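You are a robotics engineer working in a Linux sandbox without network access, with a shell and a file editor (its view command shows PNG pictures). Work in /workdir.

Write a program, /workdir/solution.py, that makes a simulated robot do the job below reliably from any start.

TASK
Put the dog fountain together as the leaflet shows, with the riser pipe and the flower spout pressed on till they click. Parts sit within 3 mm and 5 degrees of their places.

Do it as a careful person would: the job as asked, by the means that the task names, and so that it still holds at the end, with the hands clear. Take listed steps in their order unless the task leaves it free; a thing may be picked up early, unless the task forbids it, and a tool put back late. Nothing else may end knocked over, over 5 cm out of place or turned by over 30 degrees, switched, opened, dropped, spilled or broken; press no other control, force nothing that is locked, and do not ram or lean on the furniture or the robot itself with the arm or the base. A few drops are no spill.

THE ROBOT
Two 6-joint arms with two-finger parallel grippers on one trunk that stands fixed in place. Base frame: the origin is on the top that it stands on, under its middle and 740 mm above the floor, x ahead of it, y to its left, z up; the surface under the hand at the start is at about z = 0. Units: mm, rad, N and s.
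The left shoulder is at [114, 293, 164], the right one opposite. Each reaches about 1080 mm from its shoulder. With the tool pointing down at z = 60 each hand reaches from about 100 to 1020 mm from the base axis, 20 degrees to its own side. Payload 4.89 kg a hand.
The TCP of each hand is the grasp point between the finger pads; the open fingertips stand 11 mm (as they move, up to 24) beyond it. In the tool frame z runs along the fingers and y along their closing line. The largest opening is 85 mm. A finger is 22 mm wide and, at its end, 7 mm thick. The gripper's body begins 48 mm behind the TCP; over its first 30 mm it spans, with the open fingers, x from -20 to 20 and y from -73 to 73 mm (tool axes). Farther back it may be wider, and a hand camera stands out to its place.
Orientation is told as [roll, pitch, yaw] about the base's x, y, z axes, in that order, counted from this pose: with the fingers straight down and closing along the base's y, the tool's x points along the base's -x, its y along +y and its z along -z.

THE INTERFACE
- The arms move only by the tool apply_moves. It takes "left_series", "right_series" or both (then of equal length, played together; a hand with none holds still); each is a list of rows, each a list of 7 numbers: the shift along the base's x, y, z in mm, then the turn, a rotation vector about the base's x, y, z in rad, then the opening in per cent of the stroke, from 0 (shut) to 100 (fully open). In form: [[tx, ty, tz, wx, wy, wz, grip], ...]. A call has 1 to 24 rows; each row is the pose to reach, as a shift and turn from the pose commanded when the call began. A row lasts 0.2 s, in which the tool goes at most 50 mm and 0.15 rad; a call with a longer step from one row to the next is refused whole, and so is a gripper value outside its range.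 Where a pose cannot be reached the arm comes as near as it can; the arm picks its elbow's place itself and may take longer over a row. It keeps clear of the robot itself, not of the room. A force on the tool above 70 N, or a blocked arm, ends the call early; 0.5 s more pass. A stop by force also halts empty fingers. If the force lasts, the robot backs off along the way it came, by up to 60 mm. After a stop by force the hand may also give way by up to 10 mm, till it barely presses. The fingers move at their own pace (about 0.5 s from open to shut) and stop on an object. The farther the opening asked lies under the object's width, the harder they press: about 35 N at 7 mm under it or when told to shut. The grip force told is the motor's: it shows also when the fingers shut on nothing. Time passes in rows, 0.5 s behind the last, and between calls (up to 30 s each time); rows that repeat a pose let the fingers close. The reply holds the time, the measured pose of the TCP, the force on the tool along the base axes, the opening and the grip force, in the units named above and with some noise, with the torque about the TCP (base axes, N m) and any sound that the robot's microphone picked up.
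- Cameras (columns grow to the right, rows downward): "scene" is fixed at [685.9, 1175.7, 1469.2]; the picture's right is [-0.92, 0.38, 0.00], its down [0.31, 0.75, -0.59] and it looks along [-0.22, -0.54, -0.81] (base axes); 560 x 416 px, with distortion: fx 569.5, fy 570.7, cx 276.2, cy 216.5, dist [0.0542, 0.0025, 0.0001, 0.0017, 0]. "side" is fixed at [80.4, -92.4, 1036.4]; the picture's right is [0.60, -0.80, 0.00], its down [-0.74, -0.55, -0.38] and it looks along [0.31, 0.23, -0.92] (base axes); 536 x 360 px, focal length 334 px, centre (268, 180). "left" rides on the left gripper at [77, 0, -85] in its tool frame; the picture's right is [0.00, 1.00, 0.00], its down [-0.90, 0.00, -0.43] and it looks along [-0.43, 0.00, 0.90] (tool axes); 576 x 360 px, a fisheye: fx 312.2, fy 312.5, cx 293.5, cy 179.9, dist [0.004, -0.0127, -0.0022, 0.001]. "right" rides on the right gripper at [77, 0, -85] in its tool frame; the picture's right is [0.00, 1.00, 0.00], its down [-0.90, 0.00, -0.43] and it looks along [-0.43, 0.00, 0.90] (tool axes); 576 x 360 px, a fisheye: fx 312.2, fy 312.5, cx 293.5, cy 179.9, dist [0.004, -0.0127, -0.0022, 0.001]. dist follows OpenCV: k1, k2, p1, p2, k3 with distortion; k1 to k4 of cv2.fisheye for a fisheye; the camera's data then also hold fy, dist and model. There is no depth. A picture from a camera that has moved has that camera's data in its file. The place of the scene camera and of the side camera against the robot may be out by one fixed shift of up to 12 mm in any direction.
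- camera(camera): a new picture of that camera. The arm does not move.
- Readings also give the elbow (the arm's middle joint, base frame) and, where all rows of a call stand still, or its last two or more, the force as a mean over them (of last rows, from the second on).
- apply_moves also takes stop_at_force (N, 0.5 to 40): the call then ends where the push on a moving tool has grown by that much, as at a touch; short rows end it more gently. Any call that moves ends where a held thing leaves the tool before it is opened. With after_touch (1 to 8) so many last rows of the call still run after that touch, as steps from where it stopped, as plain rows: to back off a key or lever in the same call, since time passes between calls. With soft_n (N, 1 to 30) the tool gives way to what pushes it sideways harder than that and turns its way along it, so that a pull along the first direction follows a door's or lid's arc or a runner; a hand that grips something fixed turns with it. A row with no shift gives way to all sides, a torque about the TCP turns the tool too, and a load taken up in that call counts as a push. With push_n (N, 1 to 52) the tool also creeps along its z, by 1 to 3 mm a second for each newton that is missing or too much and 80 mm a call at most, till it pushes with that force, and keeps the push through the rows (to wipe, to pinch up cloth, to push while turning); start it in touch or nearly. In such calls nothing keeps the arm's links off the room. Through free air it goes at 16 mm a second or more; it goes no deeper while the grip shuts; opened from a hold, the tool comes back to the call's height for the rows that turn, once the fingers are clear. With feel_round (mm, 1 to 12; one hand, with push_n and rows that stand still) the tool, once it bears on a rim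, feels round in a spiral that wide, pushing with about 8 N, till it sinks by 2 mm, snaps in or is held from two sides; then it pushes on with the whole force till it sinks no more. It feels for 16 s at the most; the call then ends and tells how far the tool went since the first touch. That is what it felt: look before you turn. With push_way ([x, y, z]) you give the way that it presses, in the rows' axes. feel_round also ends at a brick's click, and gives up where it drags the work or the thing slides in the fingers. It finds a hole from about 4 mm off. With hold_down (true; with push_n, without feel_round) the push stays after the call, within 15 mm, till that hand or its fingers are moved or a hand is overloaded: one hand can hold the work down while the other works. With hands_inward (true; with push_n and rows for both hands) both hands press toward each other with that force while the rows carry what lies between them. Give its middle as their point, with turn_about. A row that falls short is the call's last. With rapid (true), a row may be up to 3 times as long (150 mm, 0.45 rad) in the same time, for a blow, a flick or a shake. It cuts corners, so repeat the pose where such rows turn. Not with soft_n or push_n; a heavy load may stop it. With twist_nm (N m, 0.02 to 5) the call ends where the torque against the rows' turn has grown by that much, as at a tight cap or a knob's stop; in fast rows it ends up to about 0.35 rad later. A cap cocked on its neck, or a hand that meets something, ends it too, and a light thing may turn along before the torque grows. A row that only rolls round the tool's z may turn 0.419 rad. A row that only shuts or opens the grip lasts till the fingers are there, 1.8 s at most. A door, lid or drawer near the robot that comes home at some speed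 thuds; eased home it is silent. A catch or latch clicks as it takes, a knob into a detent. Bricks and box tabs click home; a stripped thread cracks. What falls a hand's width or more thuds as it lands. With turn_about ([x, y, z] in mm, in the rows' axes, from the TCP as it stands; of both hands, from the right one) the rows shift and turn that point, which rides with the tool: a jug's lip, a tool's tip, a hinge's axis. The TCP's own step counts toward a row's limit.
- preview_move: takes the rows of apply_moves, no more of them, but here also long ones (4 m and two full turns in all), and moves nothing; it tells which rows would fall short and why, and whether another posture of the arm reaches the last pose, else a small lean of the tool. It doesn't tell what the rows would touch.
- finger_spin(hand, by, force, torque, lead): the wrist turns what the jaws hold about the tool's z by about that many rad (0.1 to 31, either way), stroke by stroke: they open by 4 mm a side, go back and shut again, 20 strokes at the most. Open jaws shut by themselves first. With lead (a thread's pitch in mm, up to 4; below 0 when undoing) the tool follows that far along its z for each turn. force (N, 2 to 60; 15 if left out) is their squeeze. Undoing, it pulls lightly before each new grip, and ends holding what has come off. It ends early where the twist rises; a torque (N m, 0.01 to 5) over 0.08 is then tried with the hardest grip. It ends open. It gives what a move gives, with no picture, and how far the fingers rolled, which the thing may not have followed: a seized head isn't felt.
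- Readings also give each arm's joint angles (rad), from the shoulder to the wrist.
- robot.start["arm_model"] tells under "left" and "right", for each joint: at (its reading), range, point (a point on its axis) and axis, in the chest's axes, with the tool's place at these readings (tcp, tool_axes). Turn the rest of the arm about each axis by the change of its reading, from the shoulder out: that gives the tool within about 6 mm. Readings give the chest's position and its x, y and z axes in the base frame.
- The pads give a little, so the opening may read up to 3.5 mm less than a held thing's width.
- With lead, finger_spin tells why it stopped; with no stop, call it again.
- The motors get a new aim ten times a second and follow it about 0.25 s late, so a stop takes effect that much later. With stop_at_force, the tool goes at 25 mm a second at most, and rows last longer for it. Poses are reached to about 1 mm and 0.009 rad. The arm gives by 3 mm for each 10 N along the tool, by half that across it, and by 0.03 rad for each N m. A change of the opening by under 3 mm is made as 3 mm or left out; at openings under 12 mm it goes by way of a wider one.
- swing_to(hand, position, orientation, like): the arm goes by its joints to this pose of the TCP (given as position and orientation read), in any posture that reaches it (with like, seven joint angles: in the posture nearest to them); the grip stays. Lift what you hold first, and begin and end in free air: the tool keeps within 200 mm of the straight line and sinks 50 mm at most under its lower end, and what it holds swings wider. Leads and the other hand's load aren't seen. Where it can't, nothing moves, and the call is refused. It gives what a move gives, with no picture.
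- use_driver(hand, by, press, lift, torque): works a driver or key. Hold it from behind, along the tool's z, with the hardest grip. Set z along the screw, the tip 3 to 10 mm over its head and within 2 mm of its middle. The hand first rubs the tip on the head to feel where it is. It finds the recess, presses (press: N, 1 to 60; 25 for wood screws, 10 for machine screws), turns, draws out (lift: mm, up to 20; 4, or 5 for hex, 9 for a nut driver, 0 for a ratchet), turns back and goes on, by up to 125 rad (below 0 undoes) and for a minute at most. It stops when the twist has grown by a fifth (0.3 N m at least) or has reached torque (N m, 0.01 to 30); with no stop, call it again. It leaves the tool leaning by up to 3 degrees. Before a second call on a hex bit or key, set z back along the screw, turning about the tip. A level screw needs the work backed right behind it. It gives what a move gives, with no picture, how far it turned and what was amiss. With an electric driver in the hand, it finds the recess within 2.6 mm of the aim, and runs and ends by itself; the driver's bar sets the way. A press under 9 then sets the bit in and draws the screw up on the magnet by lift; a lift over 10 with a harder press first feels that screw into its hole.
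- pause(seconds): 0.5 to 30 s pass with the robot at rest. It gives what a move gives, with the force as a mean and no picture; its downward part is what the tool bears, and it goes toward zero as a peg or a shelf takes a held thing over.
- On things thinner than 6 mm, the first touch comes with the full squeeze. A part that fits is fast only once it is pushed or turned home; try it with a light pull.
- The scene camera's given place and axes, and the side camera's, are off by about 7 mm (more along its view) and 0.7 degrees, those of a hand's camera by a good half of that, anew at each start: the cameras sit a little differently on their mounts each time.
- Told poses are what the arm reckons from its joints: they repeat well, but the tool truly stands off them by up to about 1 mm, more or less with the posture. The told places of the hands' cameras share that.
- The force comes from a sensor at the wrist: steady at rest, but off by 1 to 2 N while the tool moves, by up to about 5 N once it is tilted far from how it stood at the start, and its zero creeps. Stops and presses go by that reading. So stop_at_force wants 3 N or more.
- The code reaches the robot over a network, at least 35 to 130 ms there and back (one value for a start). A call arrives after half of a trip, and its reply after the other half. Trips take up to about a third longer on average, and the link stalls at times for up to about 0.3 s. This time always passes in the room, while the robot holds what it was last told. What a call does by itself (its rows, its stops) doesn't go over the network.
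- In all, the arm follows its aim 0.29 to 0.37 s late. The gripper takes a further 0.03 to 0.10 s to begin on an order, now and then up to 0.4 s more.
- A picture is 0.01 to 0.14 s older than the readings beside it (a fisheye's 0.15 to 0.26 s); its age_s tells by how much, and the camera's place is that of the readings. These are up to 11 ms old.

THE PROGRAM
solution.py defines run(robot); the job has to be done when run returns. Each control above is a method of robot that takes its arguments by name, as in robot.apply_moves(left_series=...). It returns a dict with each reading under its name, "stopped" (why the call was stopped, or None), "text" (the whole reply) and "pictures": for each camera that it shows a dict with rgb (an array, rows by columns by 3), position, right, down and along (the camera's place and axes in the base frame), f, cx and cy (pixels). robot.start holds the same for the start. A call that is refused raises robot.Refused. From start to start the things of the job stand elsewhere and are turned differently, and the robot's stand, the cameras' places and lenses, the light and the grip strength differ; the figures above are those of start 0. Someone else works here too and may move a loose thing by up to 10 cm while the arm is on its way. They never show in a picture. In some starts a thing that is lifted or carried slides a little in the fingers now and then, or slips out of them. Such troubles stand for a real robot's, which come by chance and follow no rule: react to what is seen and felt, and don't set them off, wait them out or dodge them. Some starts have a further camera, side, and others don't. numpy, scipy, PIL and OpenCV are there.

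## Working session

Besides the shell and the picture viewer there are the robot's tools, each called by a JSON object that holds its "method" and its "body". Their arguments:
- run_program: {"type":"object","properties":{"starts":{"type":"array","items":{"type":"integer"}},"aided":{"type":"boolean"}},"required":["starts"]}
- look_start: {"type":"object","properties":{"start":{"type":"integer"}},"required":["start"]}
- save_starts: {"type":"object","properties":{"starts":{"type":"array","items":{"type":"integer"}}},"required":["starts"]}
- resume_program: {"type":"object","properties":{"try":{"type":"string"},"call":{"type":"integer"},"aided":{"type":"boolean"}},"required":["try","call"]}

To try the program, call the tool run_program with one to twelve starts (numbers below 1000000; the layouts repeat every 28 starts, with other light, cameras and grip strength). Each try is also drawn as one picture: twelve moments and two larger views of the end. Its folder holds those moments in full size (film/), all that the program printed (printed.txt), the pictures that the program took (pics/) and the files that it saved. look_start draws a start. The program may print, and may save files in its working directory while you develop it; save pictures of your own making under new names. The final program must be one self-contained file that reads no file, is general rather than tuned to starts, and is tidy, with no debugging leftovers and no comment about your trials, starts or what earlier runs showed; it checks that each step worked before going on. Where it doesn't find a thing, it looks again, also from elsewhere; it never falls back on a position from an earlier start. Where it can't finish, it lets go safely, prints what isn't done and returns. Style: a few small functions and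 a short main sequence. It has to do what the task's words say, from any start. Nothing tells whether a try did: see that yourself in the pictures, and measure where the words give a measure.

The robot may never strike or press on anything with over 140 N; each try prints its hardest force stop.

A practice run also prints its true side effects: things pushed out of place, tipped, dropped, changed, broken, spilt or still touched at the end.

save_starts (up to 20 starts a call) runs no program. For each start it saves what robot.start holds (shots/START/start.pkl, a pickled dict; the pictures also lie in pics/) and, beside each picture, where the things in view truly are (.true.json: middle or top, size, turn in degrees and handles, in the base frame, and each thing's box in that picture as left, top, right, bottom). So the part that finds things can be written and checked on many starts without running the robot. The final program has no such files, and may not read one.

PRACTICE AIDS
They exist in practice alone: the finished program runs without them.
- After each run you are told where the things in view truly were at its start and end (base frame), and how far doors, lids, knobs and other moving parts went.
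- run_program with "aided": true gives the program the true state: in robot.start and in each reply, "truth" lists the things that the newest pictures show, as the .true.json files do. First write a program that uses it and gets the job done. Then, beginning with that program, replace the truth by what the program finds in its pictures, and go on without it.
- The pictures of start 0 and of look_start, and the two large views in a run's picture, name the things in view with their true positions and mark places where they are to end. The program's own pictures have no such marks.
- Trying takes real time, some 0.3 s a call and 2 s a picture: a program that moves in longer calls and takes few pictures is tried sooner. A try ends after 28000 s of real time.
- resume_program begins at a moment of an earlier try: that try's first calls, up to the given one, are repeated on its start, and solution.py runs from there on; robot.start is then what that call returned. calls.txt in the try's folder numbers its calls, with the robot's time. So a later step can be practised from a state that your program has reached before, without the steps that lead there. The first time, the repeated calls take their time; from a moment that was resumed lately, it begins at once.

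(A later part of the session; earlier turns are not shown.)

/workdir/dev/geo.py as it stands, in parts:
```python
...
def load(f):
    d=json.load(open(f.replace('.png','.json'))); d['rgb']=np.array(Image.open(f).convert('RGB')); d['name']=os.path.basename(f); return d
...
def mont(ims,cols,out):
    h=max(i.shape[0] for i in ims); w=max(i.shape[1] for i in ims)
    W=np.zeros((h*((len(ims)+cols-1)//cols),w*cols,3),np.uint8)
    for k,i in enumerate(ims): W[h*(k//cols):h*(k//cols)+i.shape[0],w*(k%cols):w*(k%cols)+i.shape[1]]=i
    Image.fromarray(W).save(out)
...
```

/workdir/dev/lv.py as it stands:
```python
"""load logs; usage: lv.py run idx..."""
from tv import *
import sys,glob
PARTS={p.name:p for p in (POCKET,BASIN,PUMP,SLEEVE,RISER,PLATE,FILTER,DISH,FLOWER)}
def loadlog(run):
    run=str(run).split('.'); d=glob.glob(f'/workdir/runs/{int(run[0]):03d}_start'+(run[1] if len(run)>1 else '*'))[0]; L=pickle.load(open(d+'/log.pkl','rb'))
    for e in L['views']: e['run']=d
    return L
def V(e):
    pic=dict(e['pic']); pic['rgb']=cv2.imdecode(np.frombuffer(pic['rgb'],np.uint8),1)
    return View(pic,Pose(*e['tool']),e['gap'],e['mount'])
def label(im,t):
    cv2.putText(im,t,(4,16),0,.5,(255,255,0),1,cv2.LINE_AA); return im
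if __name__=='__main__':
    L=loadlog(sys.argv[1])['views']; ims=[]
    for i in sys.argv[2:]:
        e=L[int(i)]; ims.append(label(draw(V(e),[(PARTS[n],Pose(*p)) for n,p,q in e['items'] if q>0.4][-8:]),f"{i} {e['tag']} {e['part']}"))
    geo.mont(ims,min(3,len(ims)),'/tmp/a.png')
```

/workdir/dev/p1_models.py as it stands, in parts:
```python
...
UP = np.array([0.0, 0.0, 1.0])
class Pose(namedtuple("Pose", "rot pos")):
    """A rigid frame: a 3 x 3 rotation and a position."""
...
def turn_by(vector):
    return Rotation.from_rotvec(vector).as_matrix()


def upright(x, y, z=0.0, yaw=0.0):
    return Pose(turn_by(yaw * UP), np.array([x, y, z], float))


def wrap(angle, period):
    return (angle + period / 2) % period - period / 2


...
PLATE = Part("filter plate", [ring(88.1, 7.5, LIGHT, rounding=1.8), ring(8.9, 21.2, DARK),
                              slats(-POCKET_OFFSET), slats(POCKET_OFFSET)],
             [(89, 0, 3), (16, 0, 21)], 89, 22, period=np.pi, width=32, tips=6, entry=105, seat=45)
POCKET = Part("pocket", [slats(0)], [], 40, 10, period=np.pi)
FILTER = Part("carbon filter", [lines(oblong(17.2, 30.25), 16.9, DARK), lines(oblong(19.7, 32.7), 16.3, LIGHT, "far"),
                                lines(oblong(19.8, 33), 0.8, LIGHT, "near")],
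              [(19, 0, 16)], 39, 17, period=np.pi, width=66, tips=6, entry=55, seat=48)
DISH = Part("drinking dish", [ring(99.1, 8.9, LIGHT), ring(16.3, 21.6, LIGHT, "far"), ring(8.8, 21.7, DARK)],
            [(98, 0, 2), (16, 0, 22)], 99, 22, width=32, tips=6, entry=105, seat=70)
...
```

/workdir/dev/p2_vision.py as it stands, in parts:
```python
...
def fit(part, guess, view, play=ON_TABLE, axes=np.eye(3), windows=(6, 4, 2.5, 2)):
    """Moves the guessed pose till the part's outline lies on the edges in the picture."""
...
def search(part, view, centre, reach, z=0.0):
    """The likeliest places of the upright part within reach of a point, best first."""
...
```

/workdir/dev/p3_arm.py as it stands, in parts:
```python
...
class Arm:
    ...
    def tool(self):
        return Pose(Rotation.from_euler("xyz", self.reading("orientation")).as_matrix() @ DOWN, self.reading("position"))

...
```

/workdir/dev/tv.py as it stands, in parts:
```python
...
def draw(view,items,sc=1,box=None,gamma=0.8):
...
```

```bash
cd /workdir/runs/009_start0; ls; cut -c1-260 printed.txt | head -230
```

```text
calls.txt
film
film.png
log.pkl
pics
printed.txt
solution.py
 [3] look 0 calibrate right t=6.7 at [ 369.8  -459.8   319.7     0.      0.45] gap 85.2 
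 [5] look 1 calibrate right t=9.4 at [ 369.8  -169.9   320.5     0.      0.45] gap 85.2 
      search 1 basin [([294.4, 145.9], -0.0, 0.73)] 0.5s
 [7] look 2 calibrate right t=12.9 at [294.8 146.2 174.9   0.    0. ] gap 85.2 
 [9] look 3 calibrate right t=16.2 at [294.9 176.  175.6  -1.3   0. ] gap 85.2 
 [11] look 4 calibrate right t=19.7 at [344.8  76.2 189.4  -0.    0.4] gap 85.2 
 [13] look 5 calibrate right t=21.6 at [313.9 146.2 105.1  -0.    0. ] gap 85.2 
 [15] look 6 calibrate right t=23.5 at [294.6 215.8 174.6  -0.    0. ] gap 85.2 
 [17] look 7 calibrate right t=26.8 at [294.2 116.  174.8   1.3  -0. ] gap 85.2 
   mount [-8.19  3.2  -2.65 -5.49  4.22  1.75] [299.52 142.1    0.  ] [0.79, 0.96, 0.94, 0.97, 0.89, 0.98, 0.99] [([298.0, 142.0, 39.0], -91.0, 0, [0.0, 78.0])]
 [19] look 8 calibrate left t=2.9 at [369.9  460.3  319.9    0.     0.45] gap 85.2 
 [21] look 9 calibrate left t=34.0 at [370.   170.1  319.6    0.     0.45] gap 85.2 
      search 9 basin [([300.4, 144.8], -0.0, 0.54)] 0.6s
 [23] look 10 calibrate left t=36.7 at [299.7 144.7 175.3  -0.    0. ] gap 85.2 
 [25] look 11 calibrate left t=40.0 at [300.5 175.1 175.   -1.3  -0. ] gap 85.2 
 [27] look 12 calibrate left t=43.5 at [350.3  75.  190.6  -0.    0.4] gap 85.2 
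 [29] look 13 calibrate left t=45.4 at [320.5 144.9 105.4  -0.    0. ] gap 85.2 
 [31] look 14 calibrate left t=47.3 at [300.1 214.8 174.8  -0.    0. ] gap 85.2 
 [33] look 15 calibrate left t=50.6 at [300.1 114.8 174.9   1.3  -0. ] gap 85.2 
   mount [-2.54 -3.82  8.05 -2.16 -4.4   3.71] [298.09 141.53   0.  ] [0.99, 0.93, 0.92, 0.97, 0.91, 0.89, 0.96] [([298.0, 142.0, 39.0], -91.0, 0, [0.0, 78.0])]
      search 1 drinking dish [([299.6, -91.9], -0.0, 1.0)] 0.5s
      search 1 filter plate [([296.8, 172.8], 2.096, 0.38)] 20.7s
      search 9 filter plate [([296.0, 385.0], 1.918, 1.0), ([300.5, 373.5], 1.918, 0.41)] 35.5s
      search 1 carbon filter [([454.7, -29.9], 0.389, 0.67), ([447.5, -10.3], 0.341, 0.56), ([309.3, 340.1], 1.427, 0.56)] 25.0s
      search 9 carbon filter [([481.8, 180.9], 0.14, 0.91), ([305.5, 344.9], 0.349, 0.59), ([280.5, 434.8], 1.896, 0.58)] 33.1s
      search 0 carbon filter [([461.0, -13.8], 1.987, 0.62), ([311.6, 37.8], 1.652, 0.44), ([400.1, -238.6], 1.12, 0.4)] 13.7s
      search 8 carbon filter [([451.2, -33.5], 0.394, 0.77), ([279.6, 437.8], 1.917, 0.69), ([49.9, 151.5], 2.63, 0.59)] 16.3s
      search 1 foam sleeve [([106.4, 379.7], -0.0, 0.38)] 0.8s
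      search 9 foam sleeve [([404.2, 577.0], -0.0, 1.0), ([404.2, 577.0], -0.0, 1.0)] 1.1s
      search 1 flower spout [([479.5, -250.8], 0.617, 1.0)] 4.2s
      search 1 pump [([110.7, 365.9], -0.0, 0.53), ([123.9, 362.2], -0.0, 0.5), ([223.0, 146.8], -0.0, 0.48)] 0.5s
      search 9 pump [([284.8, 579.2], -0.0, 0.98), ([137.4, -397.2], -0.0, 0.7), ([402.4, 568.7], -0.0, 0.58)] 0.7s
      search 1 riser pipe [([376.7, -236.1], -0.0, 0.72), ([482.2, -241.2], -0.0, 0.49)] 0.6s
===== pump
 [36] look 16 pick_up left t=84.8 at [284.4 579.3  99.4   0.   -0. ] gap 85.2 [([284.0, 578.0, 21.0], -66.0, 0, [0.0, 42.0])]
      search 16 pump [([284.5, 576.9], -0.0, 0.76)] 0.0s
 [39] look 17 pick_up left t=89.9 at [284.9 576.9  34.7   0.   -0. ] gap 54.5 [([186.0, 578.0, 21.0], -68.0, 0, [0.0, 42.0])]
      fit pump [285.91 577.19   0.  ] yaw -0.000 tilt 0.000 q 0.15 in hand [-0.94  0.22 34.7 ] -0.002
 [43] look 18 pick_up left t=94.5 at [284.6  576.3   99.3    0.61   0.  ] gap 85.2 [([186.0, 578.0, 21.0], -68.0, 0, [0.0, 42.0])]
      search 18 pump [([289.5, 555.1], -0.0, 0.18)] 0.0s
      search 18 pump [([185.0, 576.8], -0.0, 0.88)] 0.3s
 [52] look 19 pick_up left t=98.6 at [187.7  579.6  100.9    0.9    0.24] gap 85.2 [([186.0, 578.0, 21.0], -68.0, 0, [0.0, 42.0])]
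      search 19 pump [([185.8, 576.5], -0.0, 0.97)] 0.0s
 [55] look 20 pick_up left t=103.7 at [188.7  580.2   35.6    0.9    0.24] gap 54.5 [([186.0, 578.0, 21.0], -68.0, 0, [0.0, 42.0])]
      fit pump [185.9  576.64   0.  ] yaw -0.000 tilt 0.000 q 0.82 in hand [-4.1  -0.03 35.65] 0.241
 [57] look 21 pick_up left t=105.4 at [188.7  580.2   35.9    0.9    0.24] gap 39.5 [([186.0, 577.0, 21.0], -68.0, 0, [0.0, 42.0])]
      fit pump [186.59 576.12   0.  ] yaw -0.000 tilt 0.000 q 0.84 in hand [-4.19 -0.89 35.94] 0.241
 [60] look 22 sight_fountain left t=111.5 at [301.9  142.   160.8   -0.     0.24] gap 39.5 [([298.0, 142.0, 146.0], -119.0, 0, [125.0, 167.0])]
      search 22 basin [([298.2, 141.8], -0.0, 1.0)] 0.0s
 [62] look 23 put_in left t=113.4 at [302.7  143.    60.8   -0.     0.24] gap 39.5 [([299.0, 143.0, 46.0], -119.0, 0, [25.0, 67.0])]
      fit pump [298.77 142.17  25.89] yaw -0.900 tilt 0.003 q 0.69 in hand [-4.38 -0.85 34.85] 0.240
      fit pump [298.58 142.06  29.61] yaw -0.894 tilt 0.162 q 0.78 in hand [-3.33 -0.95 31.29] 0.399
 [64] move t=116.7 {'stop_at_force': 6.0} at [302.3  142.8   44.9   -0.     0.24] gap 39.5 F [ 0.2 -0.6  1.2] ['stopped in row 6 (left hand): touch']
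   stopped over the seat by 1.01 off [0.08 0.16]
 [68] look 24 put_in left t=121.9 at [302.1  142.7  109.6   -0.     0.24] gap 85.2 [([299.0, 143.0, 30.0], -119.0, 0, [9.0, 51.0])]
      fit pump [296.65 143.42  10.44] yaw 1.573 tilt 0.084 q 0.82 in hand [-18.18   0.71  97.63] 0.172
   check [-1.54  1.62  1.44] 0.084 0.82
===== foam sleeve
 [71] look 25 pick_up left t=126.2 at [403.8 576.8  90.5  -0.   -0. ] gap 85.2 [([403.0, 575.0, 11.0], -102.0, 0, [0.0, 22.0])]
      search 25 foam sleeve [([402.7, 573.8], -0.0, 0.98)] 0.0s
 [74] look 26 pick_up left t=131.3 at [403.4 574.1  25.3  -0.   -0. ] gap 70.5 [([403.0, 575.0, 11.0], -102.0, 0, [0.0, 22.0])]
      fit foam sleeve [402.79 573.59   0.  ] yaw -0.000 tilt 0.000 q 0.99 in hand [ 0.68 -0.57 25.3 ] -0.003
 [76] look 27 pick_up left t=133.0 at [403.4 574.1  25.5  -0.   -0. ] gap 53.5 [([403.0, 574.0, 11.0], -102.0, 0, [0.0, 22.0])]
      fit foam sleeve [402.9  573.28   0.  ] yaw -0.000 tilt 0.000 q 0.94 in hand [ 0.57 -0.87 25.5 ] -0.003
 [79] look 28 sight_fountain left t=138.5 at [298.1 142.7 150.6  -0.   -0. ] gap 53.5 [([298.0, 143.0, 130.0], -105.0, 0, [119.0, 141.0])]
      search 28 basin [([297.6, 141.3], -0.0, 1.0), ([297.6, 141.3], -0.0, 0.98)] 0.0s
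 [81] look 29 put_in left t=140.2 at [298.1 143.   86.7  -0.   -0. ] gap 54.0 [([298.0, 143.0, 65.0], -105.0, 0, [54.0, 77.0])]
      fit foam sleeve [297.53 141.92  63.17] yaw -0.000 tilt 0.017 q 0.24 in hand [ 0.61 -1.08 23.53] 0.014
      fit foam sleeve [297.91 142.16  54.05] yaw -0.000 tilt 0.002 q 0.99 in hand [ 0.25 -0.84 32.65] -0.001
   stopped over the seat by -3.05 off [ 0.01 -0.19]
 [87] look 30 put_in left t=149.9 at [297.5 142.  109.4  -0.    0. ] gap 84.8 [([298.0, 142.0, 26.0], -105.0, 0, [15.0, 37.0])]
      fit foam sleeve [298.16 141.39  14.  ] yaw 1.571 tilt 0.004 q 1.00 in hand [-0.67 -0.61 95.4 ] 0.002
   check [ 0.58  0.04 -1.  ] 0.004 1.0
===== riser pipe
 [91] look 31 pick_up right t=156.2 at [ 376.2  -236.3   119.4     0.01    0.  ] gap 85.2 [([375.0, -235.0, 33.0], 145.0, 0, [0.0, 66.0])]
      search 31 riser pipe [([375.9, -234.6], -0.0, 0.96)] 0.0s
 [94] look 32 pick_up right t=161.3 at [ 376.1  -234.3    54.      0.01    0.  ] gap 29.5 [([375.0, -235.0, 33.0], 145.0, 0, [0.0, 66.0])]
      fit riser pipe [ 376.   -234.55    0.  ] yaw -0.000 tilt 0.000 q 0.80 in hand [ 0.1  -0.42 54.  ] 0.000
 [96] look 33 pick_up right t=163.0 at [ 376.1  -234.3    54.      0.01    0.  ] gap 15.5 [([375.0, -234.0, 33.0], 146.0, 0, [0.0, 66.0])]
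      fit riser pipe [ 375.95 -234.07    0.  ] yaw -0.000 tilt 0.000 q 0.83 in hand [ 0.15  0.07 54.  ] 0.000
 [99] look 34 sight_fountain right t=168.2 at [297.2 141.2 178.9   0.    0. ] gap 15.5 [([296.0, 141.0, 158.0], 146.0, 0, [125.0, 191.0])]
      search 34 basin [([299.6, 142.2], -0.0, 1.0), ([299.1, 141.9], -0.0, 1.0)] 0.0s
 [101] look 35 put_in right t=170.0 at [300.  142.  114.8   0.    0. ] gap 15.2 [([299.0, 142.0, 94.0], 165.0, 0, [61.0, 127.0])]
      fit riser pipe [299.64 142.44  59.35] yaw 0.000 tilt 0.007 q 0.96 in hand [ 0.35  0.16 55.45] -0.007
      fit riser pipe [298.82 142.35  60.93] yaw -0.000 tilt 0.004 q 0.94 in hand [ 1.18  0.08 53.87] 0.003
 [103] move t=173.7 {'stop_at_force': 6.0} at [299.4  141.7   94.4    0.01  -0.01] gap 15.2 F [-0.7  0.2  1.3] ['stopped in row 8 (right hand): touch']
   stopped over the seat by -0.05 off [-0.12 -0.32]
 [104] move t=175.1 {'stop_at_force': 15} at [299.6  141.9   93.5    0.01  -0.01] gap 15.2 F [-0.9  0.  -0.6] ['heard: snap', 'stopped in row 4 (right hand): touch']
 [108] look 36 put_in right t=180.0 at [299.4  141.9  158.9    0.    -0.01] gap 84.8 [([298.0, 142.0, 72.0], 163.0, 0, [39.0, 105.0])]
      fit riser pipe [299.54 142.04  39.24] yaw 1.571 tilt 0.007 q 0.97 in hand [  0.82   0.13 119.65] -0.002
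   check [-0.03 -0.15  0.24] 0.007 0.97
===== filter plate
 [115] look 37 pick_up left t=187.6 at [297.6  384.9   99.5   -0.15   0.12] gap 84.8 [([295.0, 385.0, 11.0], -70.0, 0, [0.0, 22.0])]
      search 37 filter plate [([295.3, 384.4], 1.918, 1.0), ([281.9, 379.5], 1.919, 0.45), ([299.6, 395.3], 1.919, 0.42)] 0.2s
 [118] look 38 pick_up left t=192.9 at [297.   384.2   34.3   -0.15   0.12] gap 39.5 [([295.0, 385.0, 11.0], -70.0, 0, [0.0, 22.0])]
      fit filter plate [295.   384.06   0.  ] yaw 1.905 tilt 0.000 q 0.95 in hand [-2.13 -0.27 34.29] 0.119
 [120] look 39 pick_up left t=194.6 at [297.   384.2   34.4   -0.15   0.12] gap 32.0 [([295.0, 384.0, 11.0], -70.0, 0, [0.0, 22.0])]
      fit filter plate [294.78 383.62   0.  ] yaw 1.905 tilt 0.000 q 0.94 in hand [-2.   -0.74 34.41] 0.119
 [123] look 40 sight_fountain left t=198.4 at [301.6  277.7  159.8   -0.     0.12] gap 32.0 [([299.0, 278.0, 136.0], -61.0, 0, [125.0, 148.0])]
      search 40 basin [([298.0, 141.8], -0.0, 1.0), ([298.0, 141.8], -0.0, 1.0), ([298.0, 141.8], -0.0, 1.0)] 0.0s
 [125] look 41 put_in left t=200.5 at [300.1  141.2  149.1   -0.49   0.12] gap 32.0 [([298.0, 143.0, 126.0], -89.0, 0, [114.0, 137.0])]
      fit filter plate [298.05 141.98 114.96] yaw 1.572 tilt 0.005 q 0.95 in hand [-1.83 -0.27 34.16] 0.119
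      fit filter plate [298.02 141.99 114.98] yaw 1.571 tilt 0.006 q 0.95 in hand [-1.79 -0.28 34.15] 0.120
 [127] move t=206.7 {'stop_at_force': 6.0} at [300.2  141.2   79.1   -0.49   0.12] gap 32.0 F [-0.4 -0.3  2.3] ['stopped in row 20 (left hand): touch']
   stopped over the seat by -0.04 off [0.07 0.2 ]
 [131] look 42 put_in left t=211.6 at [300.3  141.   144.    -0.49   0.12] gap 85.2 [([298.0, 142.0, 56.0], -89.0, 0, [45.0, 67.0])]
      fit filter plate [298.97 141.69  44.66] yaw 1.582 tilt 0.010 q 0.82 in hand [-10.3    0.18  98.82] 0.112
   check [ 0.93 -0.11 -0.34] 0.01 0.82
===== carbon filter
 [134] look 43 pick_up left t=214.4 at [482.   180.9   91.4    0.14   0.  ] gap 85.2 [([481.0, 182.0, 9.0], 8.0, 0, [0.0, 17.0]), ([452.0, -31.0, 9.0], 23.0, 0, [0.0, 17.0])]
      search 43 carbon filter [([479.9, 181.2], 0.144, 1.0), ([478.5, 190.5], 0.145, 0.62), ([481.6, 168.9], 0.144, 0.62)] 0.2s
 [137] look 44 pick_up left t=219.7 at [480.2  181.4   26.4    0.15   0.  ] gap 80.5 [([481.0, 182.0, 9.0], 8.0, 0, [0.0, 17.0]), ([452.0, -31.0, 9.0], 23.0, 0, [0.0, 17.0])]
      fit carbon filter [480.11 180.91   0.  ] yaw 0.141 tilt 0.000 q 0.97 in hand [ 0.1  -0.39 26.4 ] 0.002
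 [139] look 45 pick_up left t=221.4 at [480.2  181.4   26.4    0.15   0.  ] gap 66.0 [([481.0, 181.0, 9.0], 8.0, 0, [0.0, 17.0]), ([452.0, -31.0, 9.0], 23.0, 0, [0.0, 17.0])]
      fit carbon filter [480.12 180.38   0.  ] yaw 0.142 tilt 0.000 q 0.99 in hand [ 0.18 -0.92 26.4 ] 0.002
 [142] look 46 sight_fountain left t=226.8 at [297.3  142.1  151.5    1.57   0.01] gap 66.0 [([297.0, 142.0, 133.0], 90.0, 1, [125.0, 142.0]), ([452.0, -31.0, 9.0], 23.0, 0, [0.0, 17.0])]
      search 46 filter plate [([298.5, 141.9], 1.6, 0.72), ([314.0, 135.3], 1.586, 0.45)] 0.3s
 [144] look 47 put_in left t=229.0 at [299.4   90.2   91.1    1.61   0.  ] gap 66.0 [([300.0, 90.0, 73.0], 92.0, 0, [64.0, 82.0]), ([452.0, -31.0, 9.0], 23.0, 0, [0.0, 17.0])]
      fit carbon filter [300.03  89.67  64.25] yaw 1.604 tilt 0.006 q 0.78 in hand [ 0.44 -0.53 26.85] 0.010
      fit carbon filter [299.86  88.93  64.97] yaw 1.606 tilt 0.003 q 0.85 in hand [ 1.18 -0.33 26.14] 0.001
 [146] move t=232.1 {'stop_at_force': 6.0} at [300.1   89.9   81.6    1.61   0.01] gap 66.0 F [-0.2 -0.7  0.9] ['stopped in row 5 (left hand): touch']
   stopped over the seat by 6.75 off [ 0.6 -0.7]
 [149] look 48 sight_fountain left t=235.2 at [297.6  142.   151.3    1.57   0.01] gap 66.0 [([298.0, 142.0, 133.0], 90.0, 1, [124.0, 142.0]), ([452.0, -31.0, 9.0], 23.0, 0, [0.0, 17.0])]
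      search 48 filter plate [([298.3, 142.1], 1.601, 0.71)] 0.3s
 [151] look 49 put_in left t=237.3 at [299.6   90.8   92.     1.61   0.01] gap 66.0 [([300.0, 91.0, 74.0], 92.0, 1, [65.0, 83.0]), ([452.0, -31.0, 9.0], 23.0, 0, [0.0, 17.0])]
      fit carbon filter [300.2   89.69  65.34] yaw 1.604 tilt 0.003 q 0.81 in hand [ 0.81 -0.45 26.67] 0.009
      fit carbon filter [300.18  89.16  65.8 ] yaw 1.606 tilt 0.012 q 0.83 in hand [ 1.35 -0.41 26.22] -0.000
 [153] move t=240.4 {'stop_at_force': 6.0} at [299.7   90.6   81.5    1.61   0.01] gap 66.0 F [-0.1 -0.8  0.7] ['stopped in row 5 (left hand): touch']
   stopped over the seat by 6.83 off [ 0.28 -0.51]
 [156] look 50 sight_fountain left t=243.5 at [298.3  142.5  151.7    1.58   0.01] gap 66.0 [([298.0, 143.0, 134.0], 90.0, 1, [125.0, 143.0]), ([452.0, -31.0, 9.0], 23.0, 0, [0.0, 17.0])]
      search 50 filter plate [([298.2, 142.4], 1.731, 0.59)] 0.3s
      search 50 filter plate [([298.2, 142.4], 1.731, 0.59)] 5.3s
 [157] look 51 sight_fountain left t=243.5 at [298.3  142.5  151.7    1.58   0.01] gap 66.0 [([298.0, 143.0, 134.0], 90.0, 1, [125.0, 143.0]), ([452.0, -31.0, 9.0], 23.0, 0, [0.0, 17.0])]
      search 51 filter plate [([298.1, 142.2], 1.603, 0.73)] 0.3s
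 [159] look 52 put_in left t=251.4 at [299.7   91.7   91.6    1.61   0.01] gap 66.0 [([300.0, 92.0, 74.0], 92.0, 0, [65.0, 82.0]), ([452.0, -31.0, 9.0], 23.0, 0, [0.0, 17.0])]
      fit carbon filter [299.98  90.55  65.21] yaw 1.604 tilt 0.005 q 0.84 in hand [ 0.97 -0.24 26.4 ] 0.007
      fit carbon filter [299.99  90.38  65.34] yaw 1.605 tilt 0.006 q 0.85 in hand [ 1.15 -0.23 26.27] 0.004
 [161] move t=254.5 {'stop_at_force': 6.0} at [299.9   91.4   81.6    1.61   0.01] gap 66.0 F [-0.3 -0.5  0.9] ['stopped in row 5 (left hand): touch']
   stopped over the seat by 7.21 off [0.45 0.07]
 [164] look 53 sight_fountain left t=257.6 at [297.6  143.3  151.4    1.57   0.01] gap 66.0 [([298.0, 143.0, 134.0], 90.0, 0, [125.0, 142.0]), ([452.0, -31.0, 9.0], 23.0, 0, [0.0, 17.0])]
      search 53 filter plate [([298.1, 142.8], 1.732, 0.58)] 0.3s
      search 53 filter plate [([298.1, 142.8], 1.732, 0.58)] 5.2s
 [165] look 54 sight_fountain left t=257.6 at [297.6  143.3  151.4    1.57   0.01] gap 66.0 [([298.0, 143.0, 134.0], 90.0, 0, [125.0, 142.0]), ([452.0, -31.0, 9.0], 23.0, 0, [0.0, 17.0])]
      search 54 filter plate [([298.1, 142.5], 1.732, 0.6)] 0.3s
      search 54 filter plate [([298.1, 142.5], 1.732, 0.6)] 5.3s
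 [167] look 55 sight_fountain left t=270.4 at [297.6  172.9  181.5    1.57   0.01] gap 66.0 [([298.0, 173.0, 164.0], 90.0, 0, [155.0, 173.0]), ([452.0, -31.0, 9.0], 23.0, 0, [0.0, 17.0])]
      search 55 filter plate [([298.9, 141.7], 1.584, 0.66), ([306.5, 132.0], 1.584, 0.5), ([277.1, 141.3], 1.585, 0.43)] 0.3s
 [169] look 56 put_in left t=273.0 at [299.4   90.3   91.6    1.59   0.01] gap 66.0 [([299.0, 90.0, 73.0], 91.0, 0, [65.0, 82.0]), ([452.0, -31.0, 9.0], 23.0, 0, [0.0, 17.0])]
      fit carbon filter [299.75  89.03  65.23] yaw 1.587 tilt 0.003 q 0.84 in hand [ 1.1  -0.2  26.38] 0.004
      fit carbon filter [299.75  88.9   65.34] yaw 1.587 tilt 0.006 q 0.84 in hand [ 1.22 -0.19 26.27] 0.001
 [171] move t=276.5 {'stop_at_force': 6.0} at [299.3   90.7   74.6    1.59   0.01] gap 66.0 F [ 0.9 -0.5  0.8] ['stopped in row 7 (left hand): touch']
   stopped over the seat by 0.23 off [-0.03 -0.15]
 [175] look 57 put_in left t=281.2 at [298.9   90.9  139.2    1.59   0.01] gap 84.8 [([299.0, 91.0, 57.0], 91.0, 0, [48.0, 65.0]), ([452.0, -31.0, 9.0], 23.0, 0, [0.0, 17.0])]
      fit carbon filter [299.83  90.63  47.44] yaw 1.587 tilt 0.029 q 0.78 in hand [-0.35 -0.46 91.76] 0.036
   check [ 0.27  0.97 -0.56] 0.029 0.78
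===== carbon filter
 [179] look 58 pick_up right t=289.0 at [450.9 -33.6  91.    0.4   0. ] gap 84.8 [([299.0, 91.0, 57.0], 91.0, 0, [48.0, 65.0]), ([452.0, -31.0, 9.0], 23.0, 0, [0.0, 17.0])]
      search 58 carbon filter [([452.9, -31.3], 0.393, 1.0), ([459.3, -47.0], 0.389, 0.61), ([470.1, -38.3], 1.966, 0.44)] 0.2s
 [182] look 59 pick_up right t=294.2 at [453.3 -31.2  26.6   0.4   0. ] gap 80.0 [([299.0, 91.0, 57.0], 91.0, 0, [48.0, 65.0]), ([452.0, -31.0, 9.0], 23.0, 0, [0.0, 17.0])]
      fit carbon filter [452.49 -31.38   0.  ] yaw 0.395 tilt 0.000 q 0.94 in hand [ 0.76  0.15 26.6 ] 0.002
 [184] look 60 pick_up right t=296.0 at [453.4 -31.1  27.    0.4   0. ] gap 66.0 [([299.0, 91.0, 57.0], 91.0, 0, [48.0, 65.0]), ([452.0, -31.0, 9.0], 23.0, 0, [0.0, 17.0])]
      fit carbon filter [452.83 -31.44   0.  ] yaw 0.397 tilt 0.000 q 0.99 in hand [ 0.66 -0.09 27.  ] 0.000
 [187] look 61 sight_fountain right t=302.2 at [298.2  141.1  151.5   -1.57   0.  ] gap 66.0 [([299.0, 91.0, 57.0], 91.0, 0, [48.0, 65.0]), ([298.0, 142.0, 133.0], -90.0, 0, [125.0, 142.0])]
      search 61 filter plate [([299.4, 142.0], 1.569, 0.61)] 0.3s
 [189] look 62 put_in right t=304.4 at [299.5  193.6   92.1   -1.57   0.  ] gap 66.0 [([299.0, 91.0, 57.0], 91.0, 0, [48.0, 65.0]), ([299.0, 195.0, 74.0], -90.0, 0, [65.0, 82.0])]
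      fit carbon filter [300.57 194.53  64.86] yaw -1.566 tilt 0.003 q 0.86 in hand [ 0.87  1.13 27.24] 0.003
      fit carbon filter [300.52 195.05  65.39] yaw -1.565 tilt 0.008 q 0.83 in hand [ 1.39  1.08 26.71] -0.006
 [191] move t=308.1 {'stop_at_force': 6.0} at [298.4  193.4   74.9   -1.57   0.  ] gap 66.0 F [-0.8  0.   1.4] ['stopped in row 7 (right hand): touch']
   stopped over the seat by -0.34 off [0.02 0.3 ]
 [195] look 63 put_in right t=312.7 at [298.5  193.4  140.2   -1.57   0.  ] gap 84.8 [([299.0, 91.0, 57.0], 91.0, 0, [48.0, 65.0]), ([298.0, 194.0, 57.0], -90.0, 0, [48.0, 65.0])]
      fit carbon filter [299.6  193.94  46.92] yaw -1.569 tilt 0.013 q 0.82 in hand [ 0.35  1.1  93.29] -0.011
   check [ 0.08 -0.1  -1.08] 0.013 0.82
===== drinking dish
 [198] look 64 pick_up right t=317.0 at [299.9  -92.3   95.5    0.01   0.  ] gap 84.8 [([298.0, -91.0, 11.0], -90.0, 0, [0.0, 22.0])]
      search 64 drinking dish [([299.1, -91.1], -0.0, 1.0)] 0.0s
 [201] look 65 pick_up right t=322.1 at [298.6  -90.8   30.     0.01   0.  ] gap 46.0 [([298.0, -91.0, 11.0], -90.0, 0, [0.0, 22.0])]
      fit drinking dish [298.89 -90.91   0.  ] yaw -0.000 tilt 0.000 q 0.91 in hand [-0.29 -0.11 30.  ] 0.000
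 [203] look 66 pick_up right t=323.8 at [298.4  -90.9   30.1    0.01   0.  ] gap 32.0 [([298.0, -91.0, 11.0], -90.0, 0, [0.0, 22.0])]
      fit drinking dish [298.57 -90.83   0.  ] yaw -0.000 tilt 0.000 q 0.89 in hand [-0.17  0.07 30.1 ] 0.000
 [206] look 67 sight_fountain right t=327.7 at [299.4    7.2  154.6    0.01   0.  ] gap 32.0 [([299.0, 7.0, 129.0], -88.0, 0, [117.0, 140.0])]
      search 67 basin [([299.5, 142.8], -0.0, 1.0), ([299.5, 142.8], -0.0, 1.0), ([299.5, 142.8], -0.0, 1.0)] 0.0s
 [208] look 68 put_in right t=329.8 at [299.8  142.7  145.1    0.01   0.  ] gap 32.0 [([299.0, 143.0, 119.0], -88.0, 0, [108.0, 130.0])]
      fit drinking dish [299.57 142.79 108.15] yaw -0.000 tilt 0.005 q 0.89 in hand [ 0.23  0.09 36.95] 0.005
      fit drinking dish [299.43 142.81 108.24] yaw -0.000 tilt 0.009 q 0.89 in hand [ 0.37  0.11 36.86] 0.009
   stopped over the seat by -1.75 off [-0.11  0.33]
 [214] look 69 put_in right t=339.9 at [299.6  142.8  170.5    0.01   0.  ] gap 85.2 [([299.0, 143.0, 81.0], -88.0, 0, [70.0, 92.0])]
      fit drinking dish [299.68 142.98  69.72] yaw 1.571 tilt 0.005 q 0.83 in hand [ -0.08   0.18 100.78] 0.004
   check [ 0.17  0.22 -2.28] 0.005 0.83
===== flower spout
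 [217] look 70 pick_up right t=343.8 at [ 479.5  -250.6   100.     -0.42    0.  ] gap 85.2 [([477.0, -250.0, 17.0], -145.0, 0, [0.0, 33.0])]
      search 70 flower spout [([478.0, -250.0], 0.611, 1.0)] 0.1s
 [220] look 71 pick_up right t=348.9 at [ 478.2  -249.9    36.     -0.43    0.  ] gap 57.2 [([477.0, -250.0, 17.0], -145.0, 0, [0.0, 33.0])]
      fit flower spout [ 478.1  -249.81    0.  ] yaw 0.609 tilt 0.000 q 0.88 in hand [ 0.13  0.04 36.  ] 0.000
 [222] look 72 pick_up right t=350.6 at [ 478.2  -249.9    36.2    -0.43    0.  ] gap 43.5 [([478.0, -250.0, 17.0], -145.0, 0, [0.0, 33.0])]
      fit flower spout [ 478.44 -249.07    0.  ] yaw 0.606 tilt 0.000 q 0.85 in hand [ 0.13  0.85 36.2 ] 0.000
 [225] look 73 sight_fountain right t=356.1 at [299.3  141.9  161.2    0.01  -0.01] gap 43.5 [([299.0, 142.0, 141.0], -120.0, 0, [125.0, 158.0])]
      search 73 drinking dish [([300.3, 142.8], -0.0, 0.44)] 0.0s
      search 73 drinking dish [([300.3, 142.8], -0.0, 0.44)] 0.3s
 [226] look 74 sight_fountain right t=356.1 at [299.3  141.9  161.2    0.01  -0.01] gap 43.5 [([299.0, 142.0, 141.0], -120.0, 0, [125.0, 158.0])]
      search 74 drinking dish [([300.2, 142.9], -0.0, 0.47)] 0.0s
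      search 74 drinking dish [([300.2, 142.9], -0.0, 0.47)] 0.3s
 [228] look 75 sight_fountain right t=358.7 at [299.7  112.2  191.2    0.01  -0.  ] gap 43.5 [([299.0, 112.0, 171.0], -120.0, 0, [155.0, 188.0])]
      search 75 drinking dish [([300.2, 142.6], -0.0, 0.47)] 0.0s
      search 75 drinking dish [([300.2, 142.6], -0.0, 0.47)] 0.3s
 [230] look 76 sight_fountain right t=360.7 at [300.    81.8  240.9    0.01  -0.  ] gap 43.5 [([299.0, 82.0, 221.0], -120.0, 0, [205.0, 238.0])]
      search 76 drinking dish [([300.0, 142.0], -0.0, 0.72)] 0.0s
 [232] look 77 put_in right t=363.3 at [299.7  141.1  150.9   -0.5   -0.01] gap 43.5 [([299.0, 141.0, 131.0], -149.0, 0, [115.0, 148.0])]
      fit flower spout [300.02 141.62 115.01] yaw 0.536 tilt 0.006 q 0.82 in hand [ 0.16  0.54 35.89] 0.000
      fit flower spout [299.71 141.76 115.29] yaw 0.536 tilt 0.003 q 0.78 in hand [ 0.48  0.51 35.61] -0.004
 [234] move t=366.8 {'stop_at_force': 6.0} at [299.4  141.7  132.5   -0.51  -0.  ] gap 43.5 F [-1.3 -0.2  1.8] ['stopped in row 7 (right hand): touch']
   stopped over the seat by 1.61 off [-0.43  0.26]
 [235] move t=368.4 {'stop_at_force': 15} at [299.5  142.3  131.6   -0.51  -0.  ] gap 43.5 F [-1.4 -0.2 -0.2] ['heard: snap', 'stopped in row 4 (right hand): touch']
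 [239] look 78 put_in right t=373.0 at [299.   141.9  197.1   -0.51  -0.  ] gap 85.2 [([299.0, 142.0, 112.0], -149.0, 0, [95.0, 128.0])]
      fit flower spout [299.73 142.51  95.48] yaw 1.578 tilt 0.010 q 0.97 in hand [ -0.14   0.89 101.62] -0.011
   check [-0.22  0.52  0.48] 0.01 0.98
```

View /workdir/runs/009_start0/film.png

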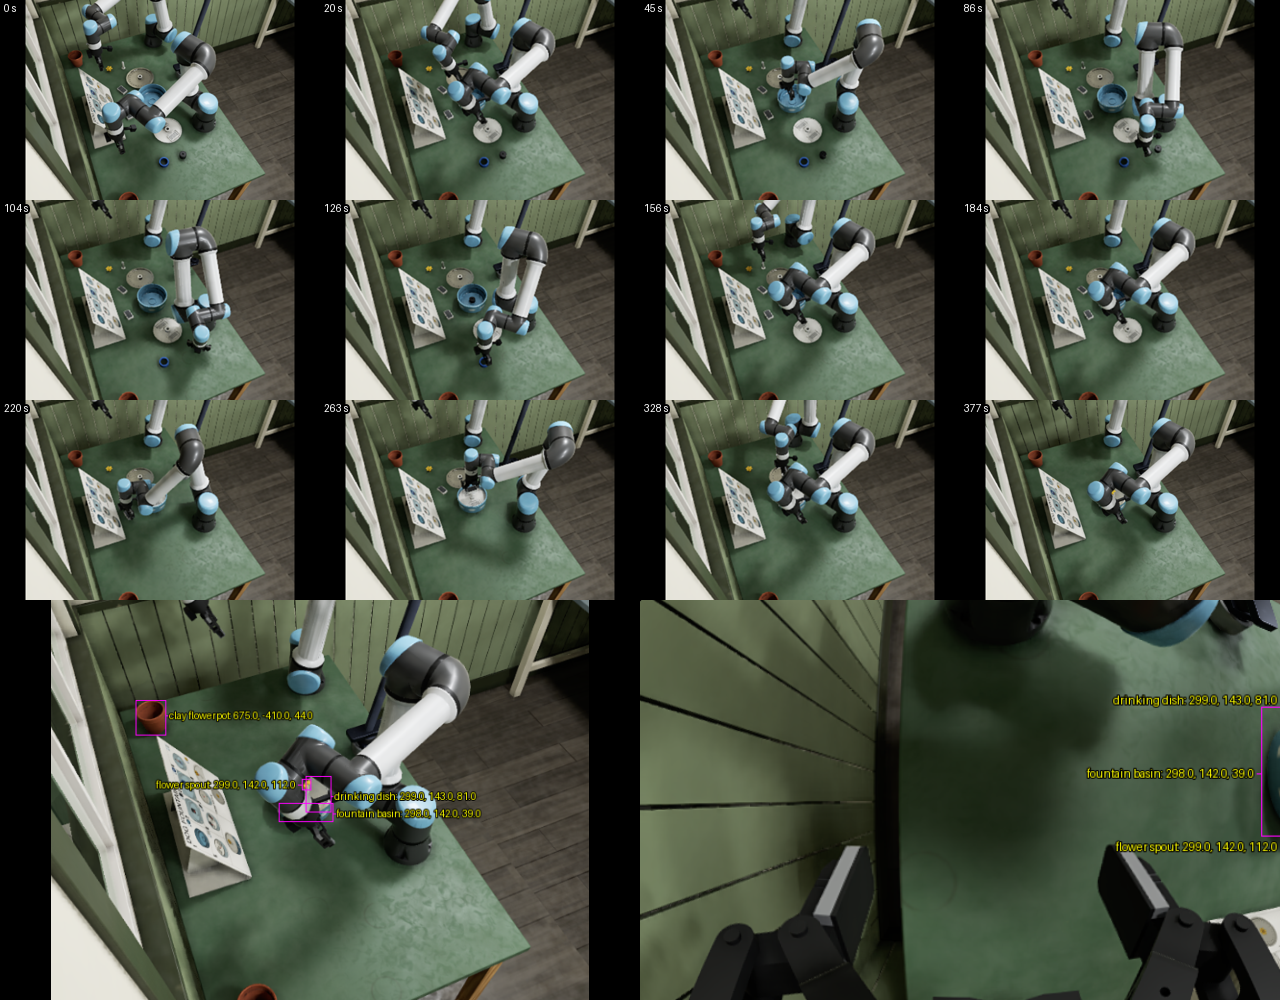

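```bash
cd /workdir; python - <<'E'
import json,glob
for s in range(28):
    fs=glob.glob(f'shots/{s}/pics/*scene*.true.json')+glob.glob(f'shots/{s}/*scene*.true.json')
    if not fs: continue
    t=json.load(open(fs[0])); t=t if isinstance(t,list) else t.get('things',t)
    if s==0: print(json.dumps(t)[:1800])
    print(s,[(x['name'][:8],x.get('yaw')) for x in t if 'basin' in x['name'] or 'plate' in x['name'] or 'dish' in x['name']])
E
cat dev/tv.py
```

```text
[{"name": "fountain basin", "centre": [298.0, 142.0, 39.0], "size": [196.0, 196.0, 78.0], "yaw": -91.0, "tilt": 0, "foot_top_z": [0.0, 78.0], "box": [235, 174, 293, 224]}, {"name": "cordless pump", "centre": [284.0, 578.0, 21.0], "size": [40.0, 40.0, 42.0], "yaw": -66.0, "tilt": 0, "foot_top_z": [0.0, 42.0], "box": [320, 314, 335, 332]}, {"name": "foam sleeve", "centre": [403.0, 575.0, 11.0], "size": [56.0, 56.0, 22.0], "yaw": -102.0, "tilt": 0, "foot_top_z": [0.0, 22.0], "box": [278, 326, 299, 349]}, {"name": "filter plate", "centre": [295.0, 385.0, 11.0], "size": [178.0, 178.0, 22.0], "yaw": -70.0, "tilt": 0, "foot_top_z": [0.0, 22.0], "handles": [[295.0, 385.0, 13.0]], "box": [267, 246, 325, 298]}, {"name": "carbon filter", "centre": [481.0, 182.0, 9.0], "size": [40.0, 66.0, 17.0], "yaw": 8.0, "tilt": 0, "foot_top_z": [0.0, 17.0], "box": [209, 237, 225, 251]}, {"name": "carbon filter", "centre": [452.0, -31.0, 9.0], "size": [40.0, 66.0, 17.0], "yaw": 23.0, "tilt": 0, "foot_top_z": [0.0, 17.0], "box": [191, 177, 212, 197]}, {"name": "drinking dish", "centre": [298.0, -91.0, 11.0], "size": [198.0, 198.0, 22.0], "yaw": -90.0, "tilt": 0, "foot_top_z": [0.0, 22.0], "handles": [[298.0, -91.0, 12.0]], "box": [210, 141, 267, 183]}, {"name": "riser pipe", "centre": [375.0, -235.0, 33.0], "size": [26.0, 26.0, 66.0], "yaw":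 145.0, "tilt": 0, "foot_top_z": [0.0, 66.0], "box": [200, 127, 207, 144]}, {"name": "flower spout", "centre": [477.0, -250.0, 17.0], "size": [49.0, 44.0, 33.0], "yaw": -145.0, "tilt": 0, "foot_top_z": [0.0, 33.0], "box": [167, 137, 182, 150]}, {"name": "leaflet", "centre": [639.0, 125.0, 133.0], "size": [420.0, 193.0, 265.0], "yaw": -93.0, "tilt": 0, "foot_top_z": [0.0, 265.0], "box": [110, 141, 209, 310]}, {"name": "clay flowerpot", "centre": [665.0, 730.0,
0 [('fountain', -91.0), ('filter p', -70.0), ('drinking', -90.0)]
1 [('fountain', -99.0), ('filter p', -78.0), ('drinking', -90.0)]
2 [('fountain', -84.0), ('filter p', -94.0), ('drinking', -86.0)]
3 [('fountain', -89.0), ('filter p', -74.0), ('drinking', -95.0)]
4 [('fountain', -95.0), ('filter p', -70.0), ('drinking', -89.0)]
5 [('fountain', -85.0), ('filter p', -70.0), ('drinking', -85.0)]
6 [('fountain', -88.0), ('filter p', -88.0), ('drinking', -84.0)]
7 [('fountain', -98.0), ('filter p', -76.0), ('drinking', -92.0)]
8 [('fountain', -93.0), ('filter p', -70.0), ('drinking', -91.0)]
9 [('fountain', -91.0), ('filter p', -87.0), ('drinking', -90.0)]
10 [('fountain', -90.0), ('filter p', -81.0), ('drinking', -91.0)]
11 [('fountain', -91.0), ('filter p', -68.0), ('drinking', -84.0)]
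12 [('fountain', -87.0), ('filter p', -76.0), ('drinking', -89.0)]
13 [('fountain', -90.0), ('filter p', -87.0), ('drinking', -96.0)]
14 [('fountain', -86.0), ('filter p', -71.0), ('drinking', -90.0)]
15 [('fountain', -85.0), ('filter p', -84.0), ('drinking', -87.0)]
16 [('fountain', -89.0), ('filter p', -78.0), ('drinking', -93.0)]
17 [('fountain', -94.0), ('filter p', -76.0), ('drinking', -93.0)]
18 [('fountain', -89.0), ('filter p', -78.0), ('drinking', -96.0)]
19 [('fountain', -88.0), ('filter p', -83.0), ('drinking', -91.0)]
20 [('fountain', -89.0), ('filter p', -89.0), ('drinking', -79.0)]
21 [('fountain', -88.0), ('filter p', -83.0), ('drinking', -92.0)]
22 [('fountain', -98.0), ('filter p', -70.0), ('drinking', -93.0)]
23 [('fountain', -98.0), ('filter p', -73.0), ('drinking', -89.0)]
24 [('fountain', -89.0), ('filter p', -95.0), ('drinking', -95.0)]
25 [('fountain', -92.0), ('filter p', -78.0), ('drinking', -97.0)]
26 [('fountain', -93.0), ('filter p', -77.0), ('drinking', -88.0)]
27 [('fountain', -95.0), ('filter p', -78.0), ('drinking', -87.0)]
exec(open('/workdir/dev/p1_models.py').read()); exec(open('/workdir/dev/p2_vision.py').read())
import geo,time,pickle
from PIL import Image
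np.set_printoptions(suppress=True,precision=3,linewidth=200)
CAMT=Pose(np.array([[0,1,0],[-0.9023,0,-0.4311],[-0.4311,0,0.9023]]).T,np.array([77.,0,-85]))
def mk(p,mount,gap=85):
    R,P=geo.camRP(p); return View(p,Pose(R,P)@CAMT.inverse(),gap,np.array(mount,float))
def draw(view,items,sc=1,box=None,gamma=0.8):
    im=np.asarray(view.lens['rgb']); im=(255*(im/255.)**gamma).astype(np.uint8)
    im=cv2.resize(im,None,fx=sc,fy=sc,interpolation=cv2.INTER_CUBIC)
    for part,pose in items:
        m=match(part,pose,view,2)
        if not len(m.points): continue
        u=view.project(pose(m.points)); good=m.found&(abs(((u-m.pixels)*m.normals).sum(1))<1.1)
        for q,g in zip(u,good): cv2.circle(im,tuple(((q+.5)*sc*8-4).astype(int).tolist()),int(8*max(.6,sc*.4)),(0,255,0) if g else (255,0,0),-1,shift=3)
    if box is not None:
        c=(view.project(box[0])*sc).astype(int); h=int(box[1]*sc); im=np.pad(im,((h,h),(h,h),(0,0)))[max(c[1],0):max(c[1],0)+2*h,max(c[0],0):max(c[0],0)+2*h]
    return np.ascontiguousarray(im[::-1,::-1])
if __name__=='__main__':
    V=geo.views('../runs/004_start0'); M={}
    for side in ('left','right'):
        vs=[mk(v,np.zeros(6)) for v in V if v['side']==side and v['tag']=='basin']
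        t=time.time(); s=search(BASIN,vs[4],(300,150),100); print([(q.pose.pos,round(q.quality,2)) for q in s[:3]],time.time()-t)
        M[side],b=fit_mount(vs,s[0].pose); print(M[side],b.pos,[round(quality(BASIN,b,v),2) for v in vs],time.time()-t)
    P=dict(sleeve=(SLEEVE,(403,575)),pump=(PUMP,(284,578)),plate=(PLATE,(295,385)),dish=(DISH,(298,-91)),filter=(FILTER,(452,-31)),riser=(RISER,(375,-235)),flower=(FLOWER,(477,-250)),basin=(BASIN,(298,142)))
    ims=[];last=None
    for v in V:
        part,c=P[v['tag']]; w=mk(v,M[v['side']]); t=time.time()
        s=search(part,w,np.array(c)+7,30)
        print(v['tag'],v['side'],s[0].pose.pos[:2]-c,'%.1f'%np.degrees(s[0].pose.yaw),[round(float(q.quality),2) for q in s[:3]],'%.1fs'%(time.time()-t))
        if v['tag']!=last: ims.append(draw(w,[(part,s[0].pose)]))
        last=v['tag']
    geo.mont(ims,3,'/tmp/a.png')
```

```bash
cd /workdir/dev; cat > t5.py <<'E'
from lv import *
ims=[]
for r in sys.argv[1:]:
    L=loadlog(r)['views']
    for k,e in enumerate(L):
        if e['tag']!='sight_fountain' or e['part'] not in('carbon filter','flower spout'): continue
        v=V(e); tr={t['name']:t for t in e['truth']}; P=PARTS[e['part']]
        b=tr['fountain basin']['centre']
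        pp=Pose(turn_by(v.tool.yaw*UP),v.tool.pos-[0,0,26.4 if P is FILTER else 36])
        v.screens=[(pp,[(P.radius*(0.6 if P is FILTER else 1),0,P.height/2),*P.solids])]
        if P is FILTER:
            s=search(PLATE,v,b,10,45)[0]
            handy=v.tool.yaw
            g=upright(*s.pose.pos,handy+wrap(s.pose.yaw-handy,np.pi))@upright(-52,0)
            p=fit(POCKET,g,v,windows=(2.5,2,2))
            print(r,k,'plate',s.pose.pos,'%.3f q%.2f'%(s.pose.yaw,s.quality),'guess',g.pos,'pocket',p.pose.pos,'%.3f q%.2f'%(p.pose.yaw,p.quality),tr.get('filter plate',{}).get('centre'),tr.get('filter plate',{}).get('yaw'))
            ims.append(draw(v,[(PLATE,s.pose)]))
        else:
            s=search(DISH,v,b,10,70)[0]; print(r,k,'dish',s.pose.pos,s.quality); ims.append(draw(v,[(DISH,s.pose)]))
geo.mont([ims[0],ims[-5],ims[-4],ims[-1]],2,'/tmp/a.png')
E
python t5.py 9.0
```

```text
9.0 46 plate [298.58  141.947  45.   ] 1.599 q0.73 guess [300.059  89.968  45.   ] pocket [300.057  88.916  45.   ] 1.585 q1.00 [298.0, 142.0, 56.0] -89.0
9.0 48 plate [298.394 142.115  45.   ] 1.601 q0.73 guess [299.947  90.139  45.   ] pocket [299.952  89.072  45.   ] 1.585 q0.98 [298.0, 142.0, 56.0] -89.0
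9.0 50 plate [298.205 142.491  45.   ] 1.731 q0.63 guess [306.521  91.16   45.   ] pocket [307.098  89.571  45.   ] 1.589 q0.94 [298.0, 142.0, 56.0] -89.0
9.0 51 plate [298.176 142.334  45.   ] 1.733 q0.63 guess [306.562  91.015  45.   ] pocket [307.168  89.491  45.   ] 1.591 q0.92 [298.0, 142.0, 56.0] -89.0
9.0 53 plate [298.16  142.792  45.   ] 1.733 q0.62 guess [306.569  91.477  45.   ] pocket [307.075  90.97   45.   ] 1.639 q0.73 [298.0, 142.0, 56.0] -89.0
9.0 54 plate [298.127 142.524  45.   ] 1.733 q0.62 guess [306.523  91.206  45.   ] pocket [307.134  90.56   45.   ] 1.630 q0.71 [298.0, 142.0, 56.0] -89.0
9.0 55 plate [298.889 141.558  45.   ] 1.584 q0.68 guess [299.573  89.563  45.   ] pocket [299.74   89.461  45.   ] 1.586 q1.00 [298.0, 142.0, 56.0] -89.0
9.0 61 plate [299.552 142.05   45.   ] 1.572 q0.64 guess [299.483 194.05   45.   ] pocket [299.499 194.45   45.   ] -1.553 q1.00 [298.0, 143.0, 56.0] -89.0
9.0 73 dish [299.522 142.581  70.   ] 0.8939393939393939
9.0 74 dish [299.445 142.823  70.   ] 0.9242424242424242
9.0 75 dish [299.721 143.104  70.   ] 0.9411764705882353
9.0 76 dish [299.725 142.356  70.   ] 0.9576271186440678
```

View /tmp/a.png

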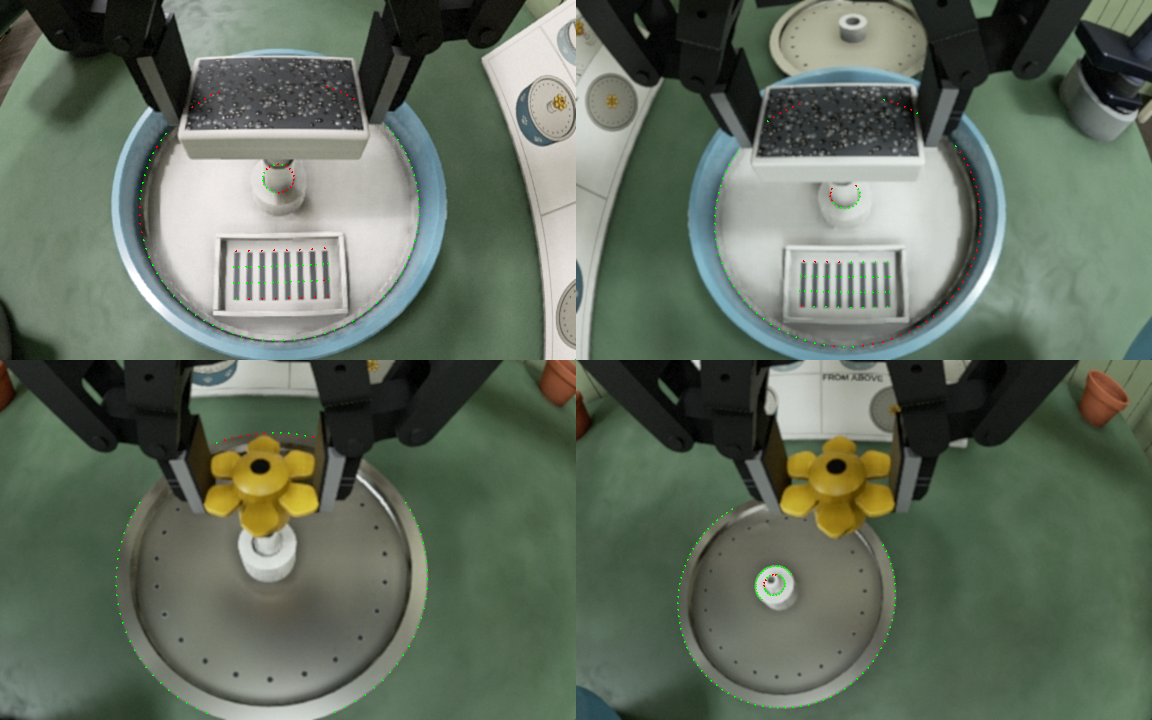

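```bash
cd /workdir; ls start0/pics; python - <<'E'
from PIL import Image
import glob
print(glob.glob('/workdir/runs/003_start0/*')[:20], glob.glob('/workdir/*.png'), glob.glob('/tmp/*.png'))
E
```

```text
000_left.json
000_left.png
000_right.json
000_right.png
000_scene.json
000_scene.png
000_side.json
000_side.png
['/workdir/runs/003_start0/film', '/workdir/runs/003_start0/calls.txt', '/workdir/runs/003_start0/solution.py', '/workdir/runs/003_start0/printed.txt', '/workdir/runs/003_start0/pics', '/workdir/runs/003_start0/film.png'] [] ['/tmp/a.png', '/tmp/b.png']
```

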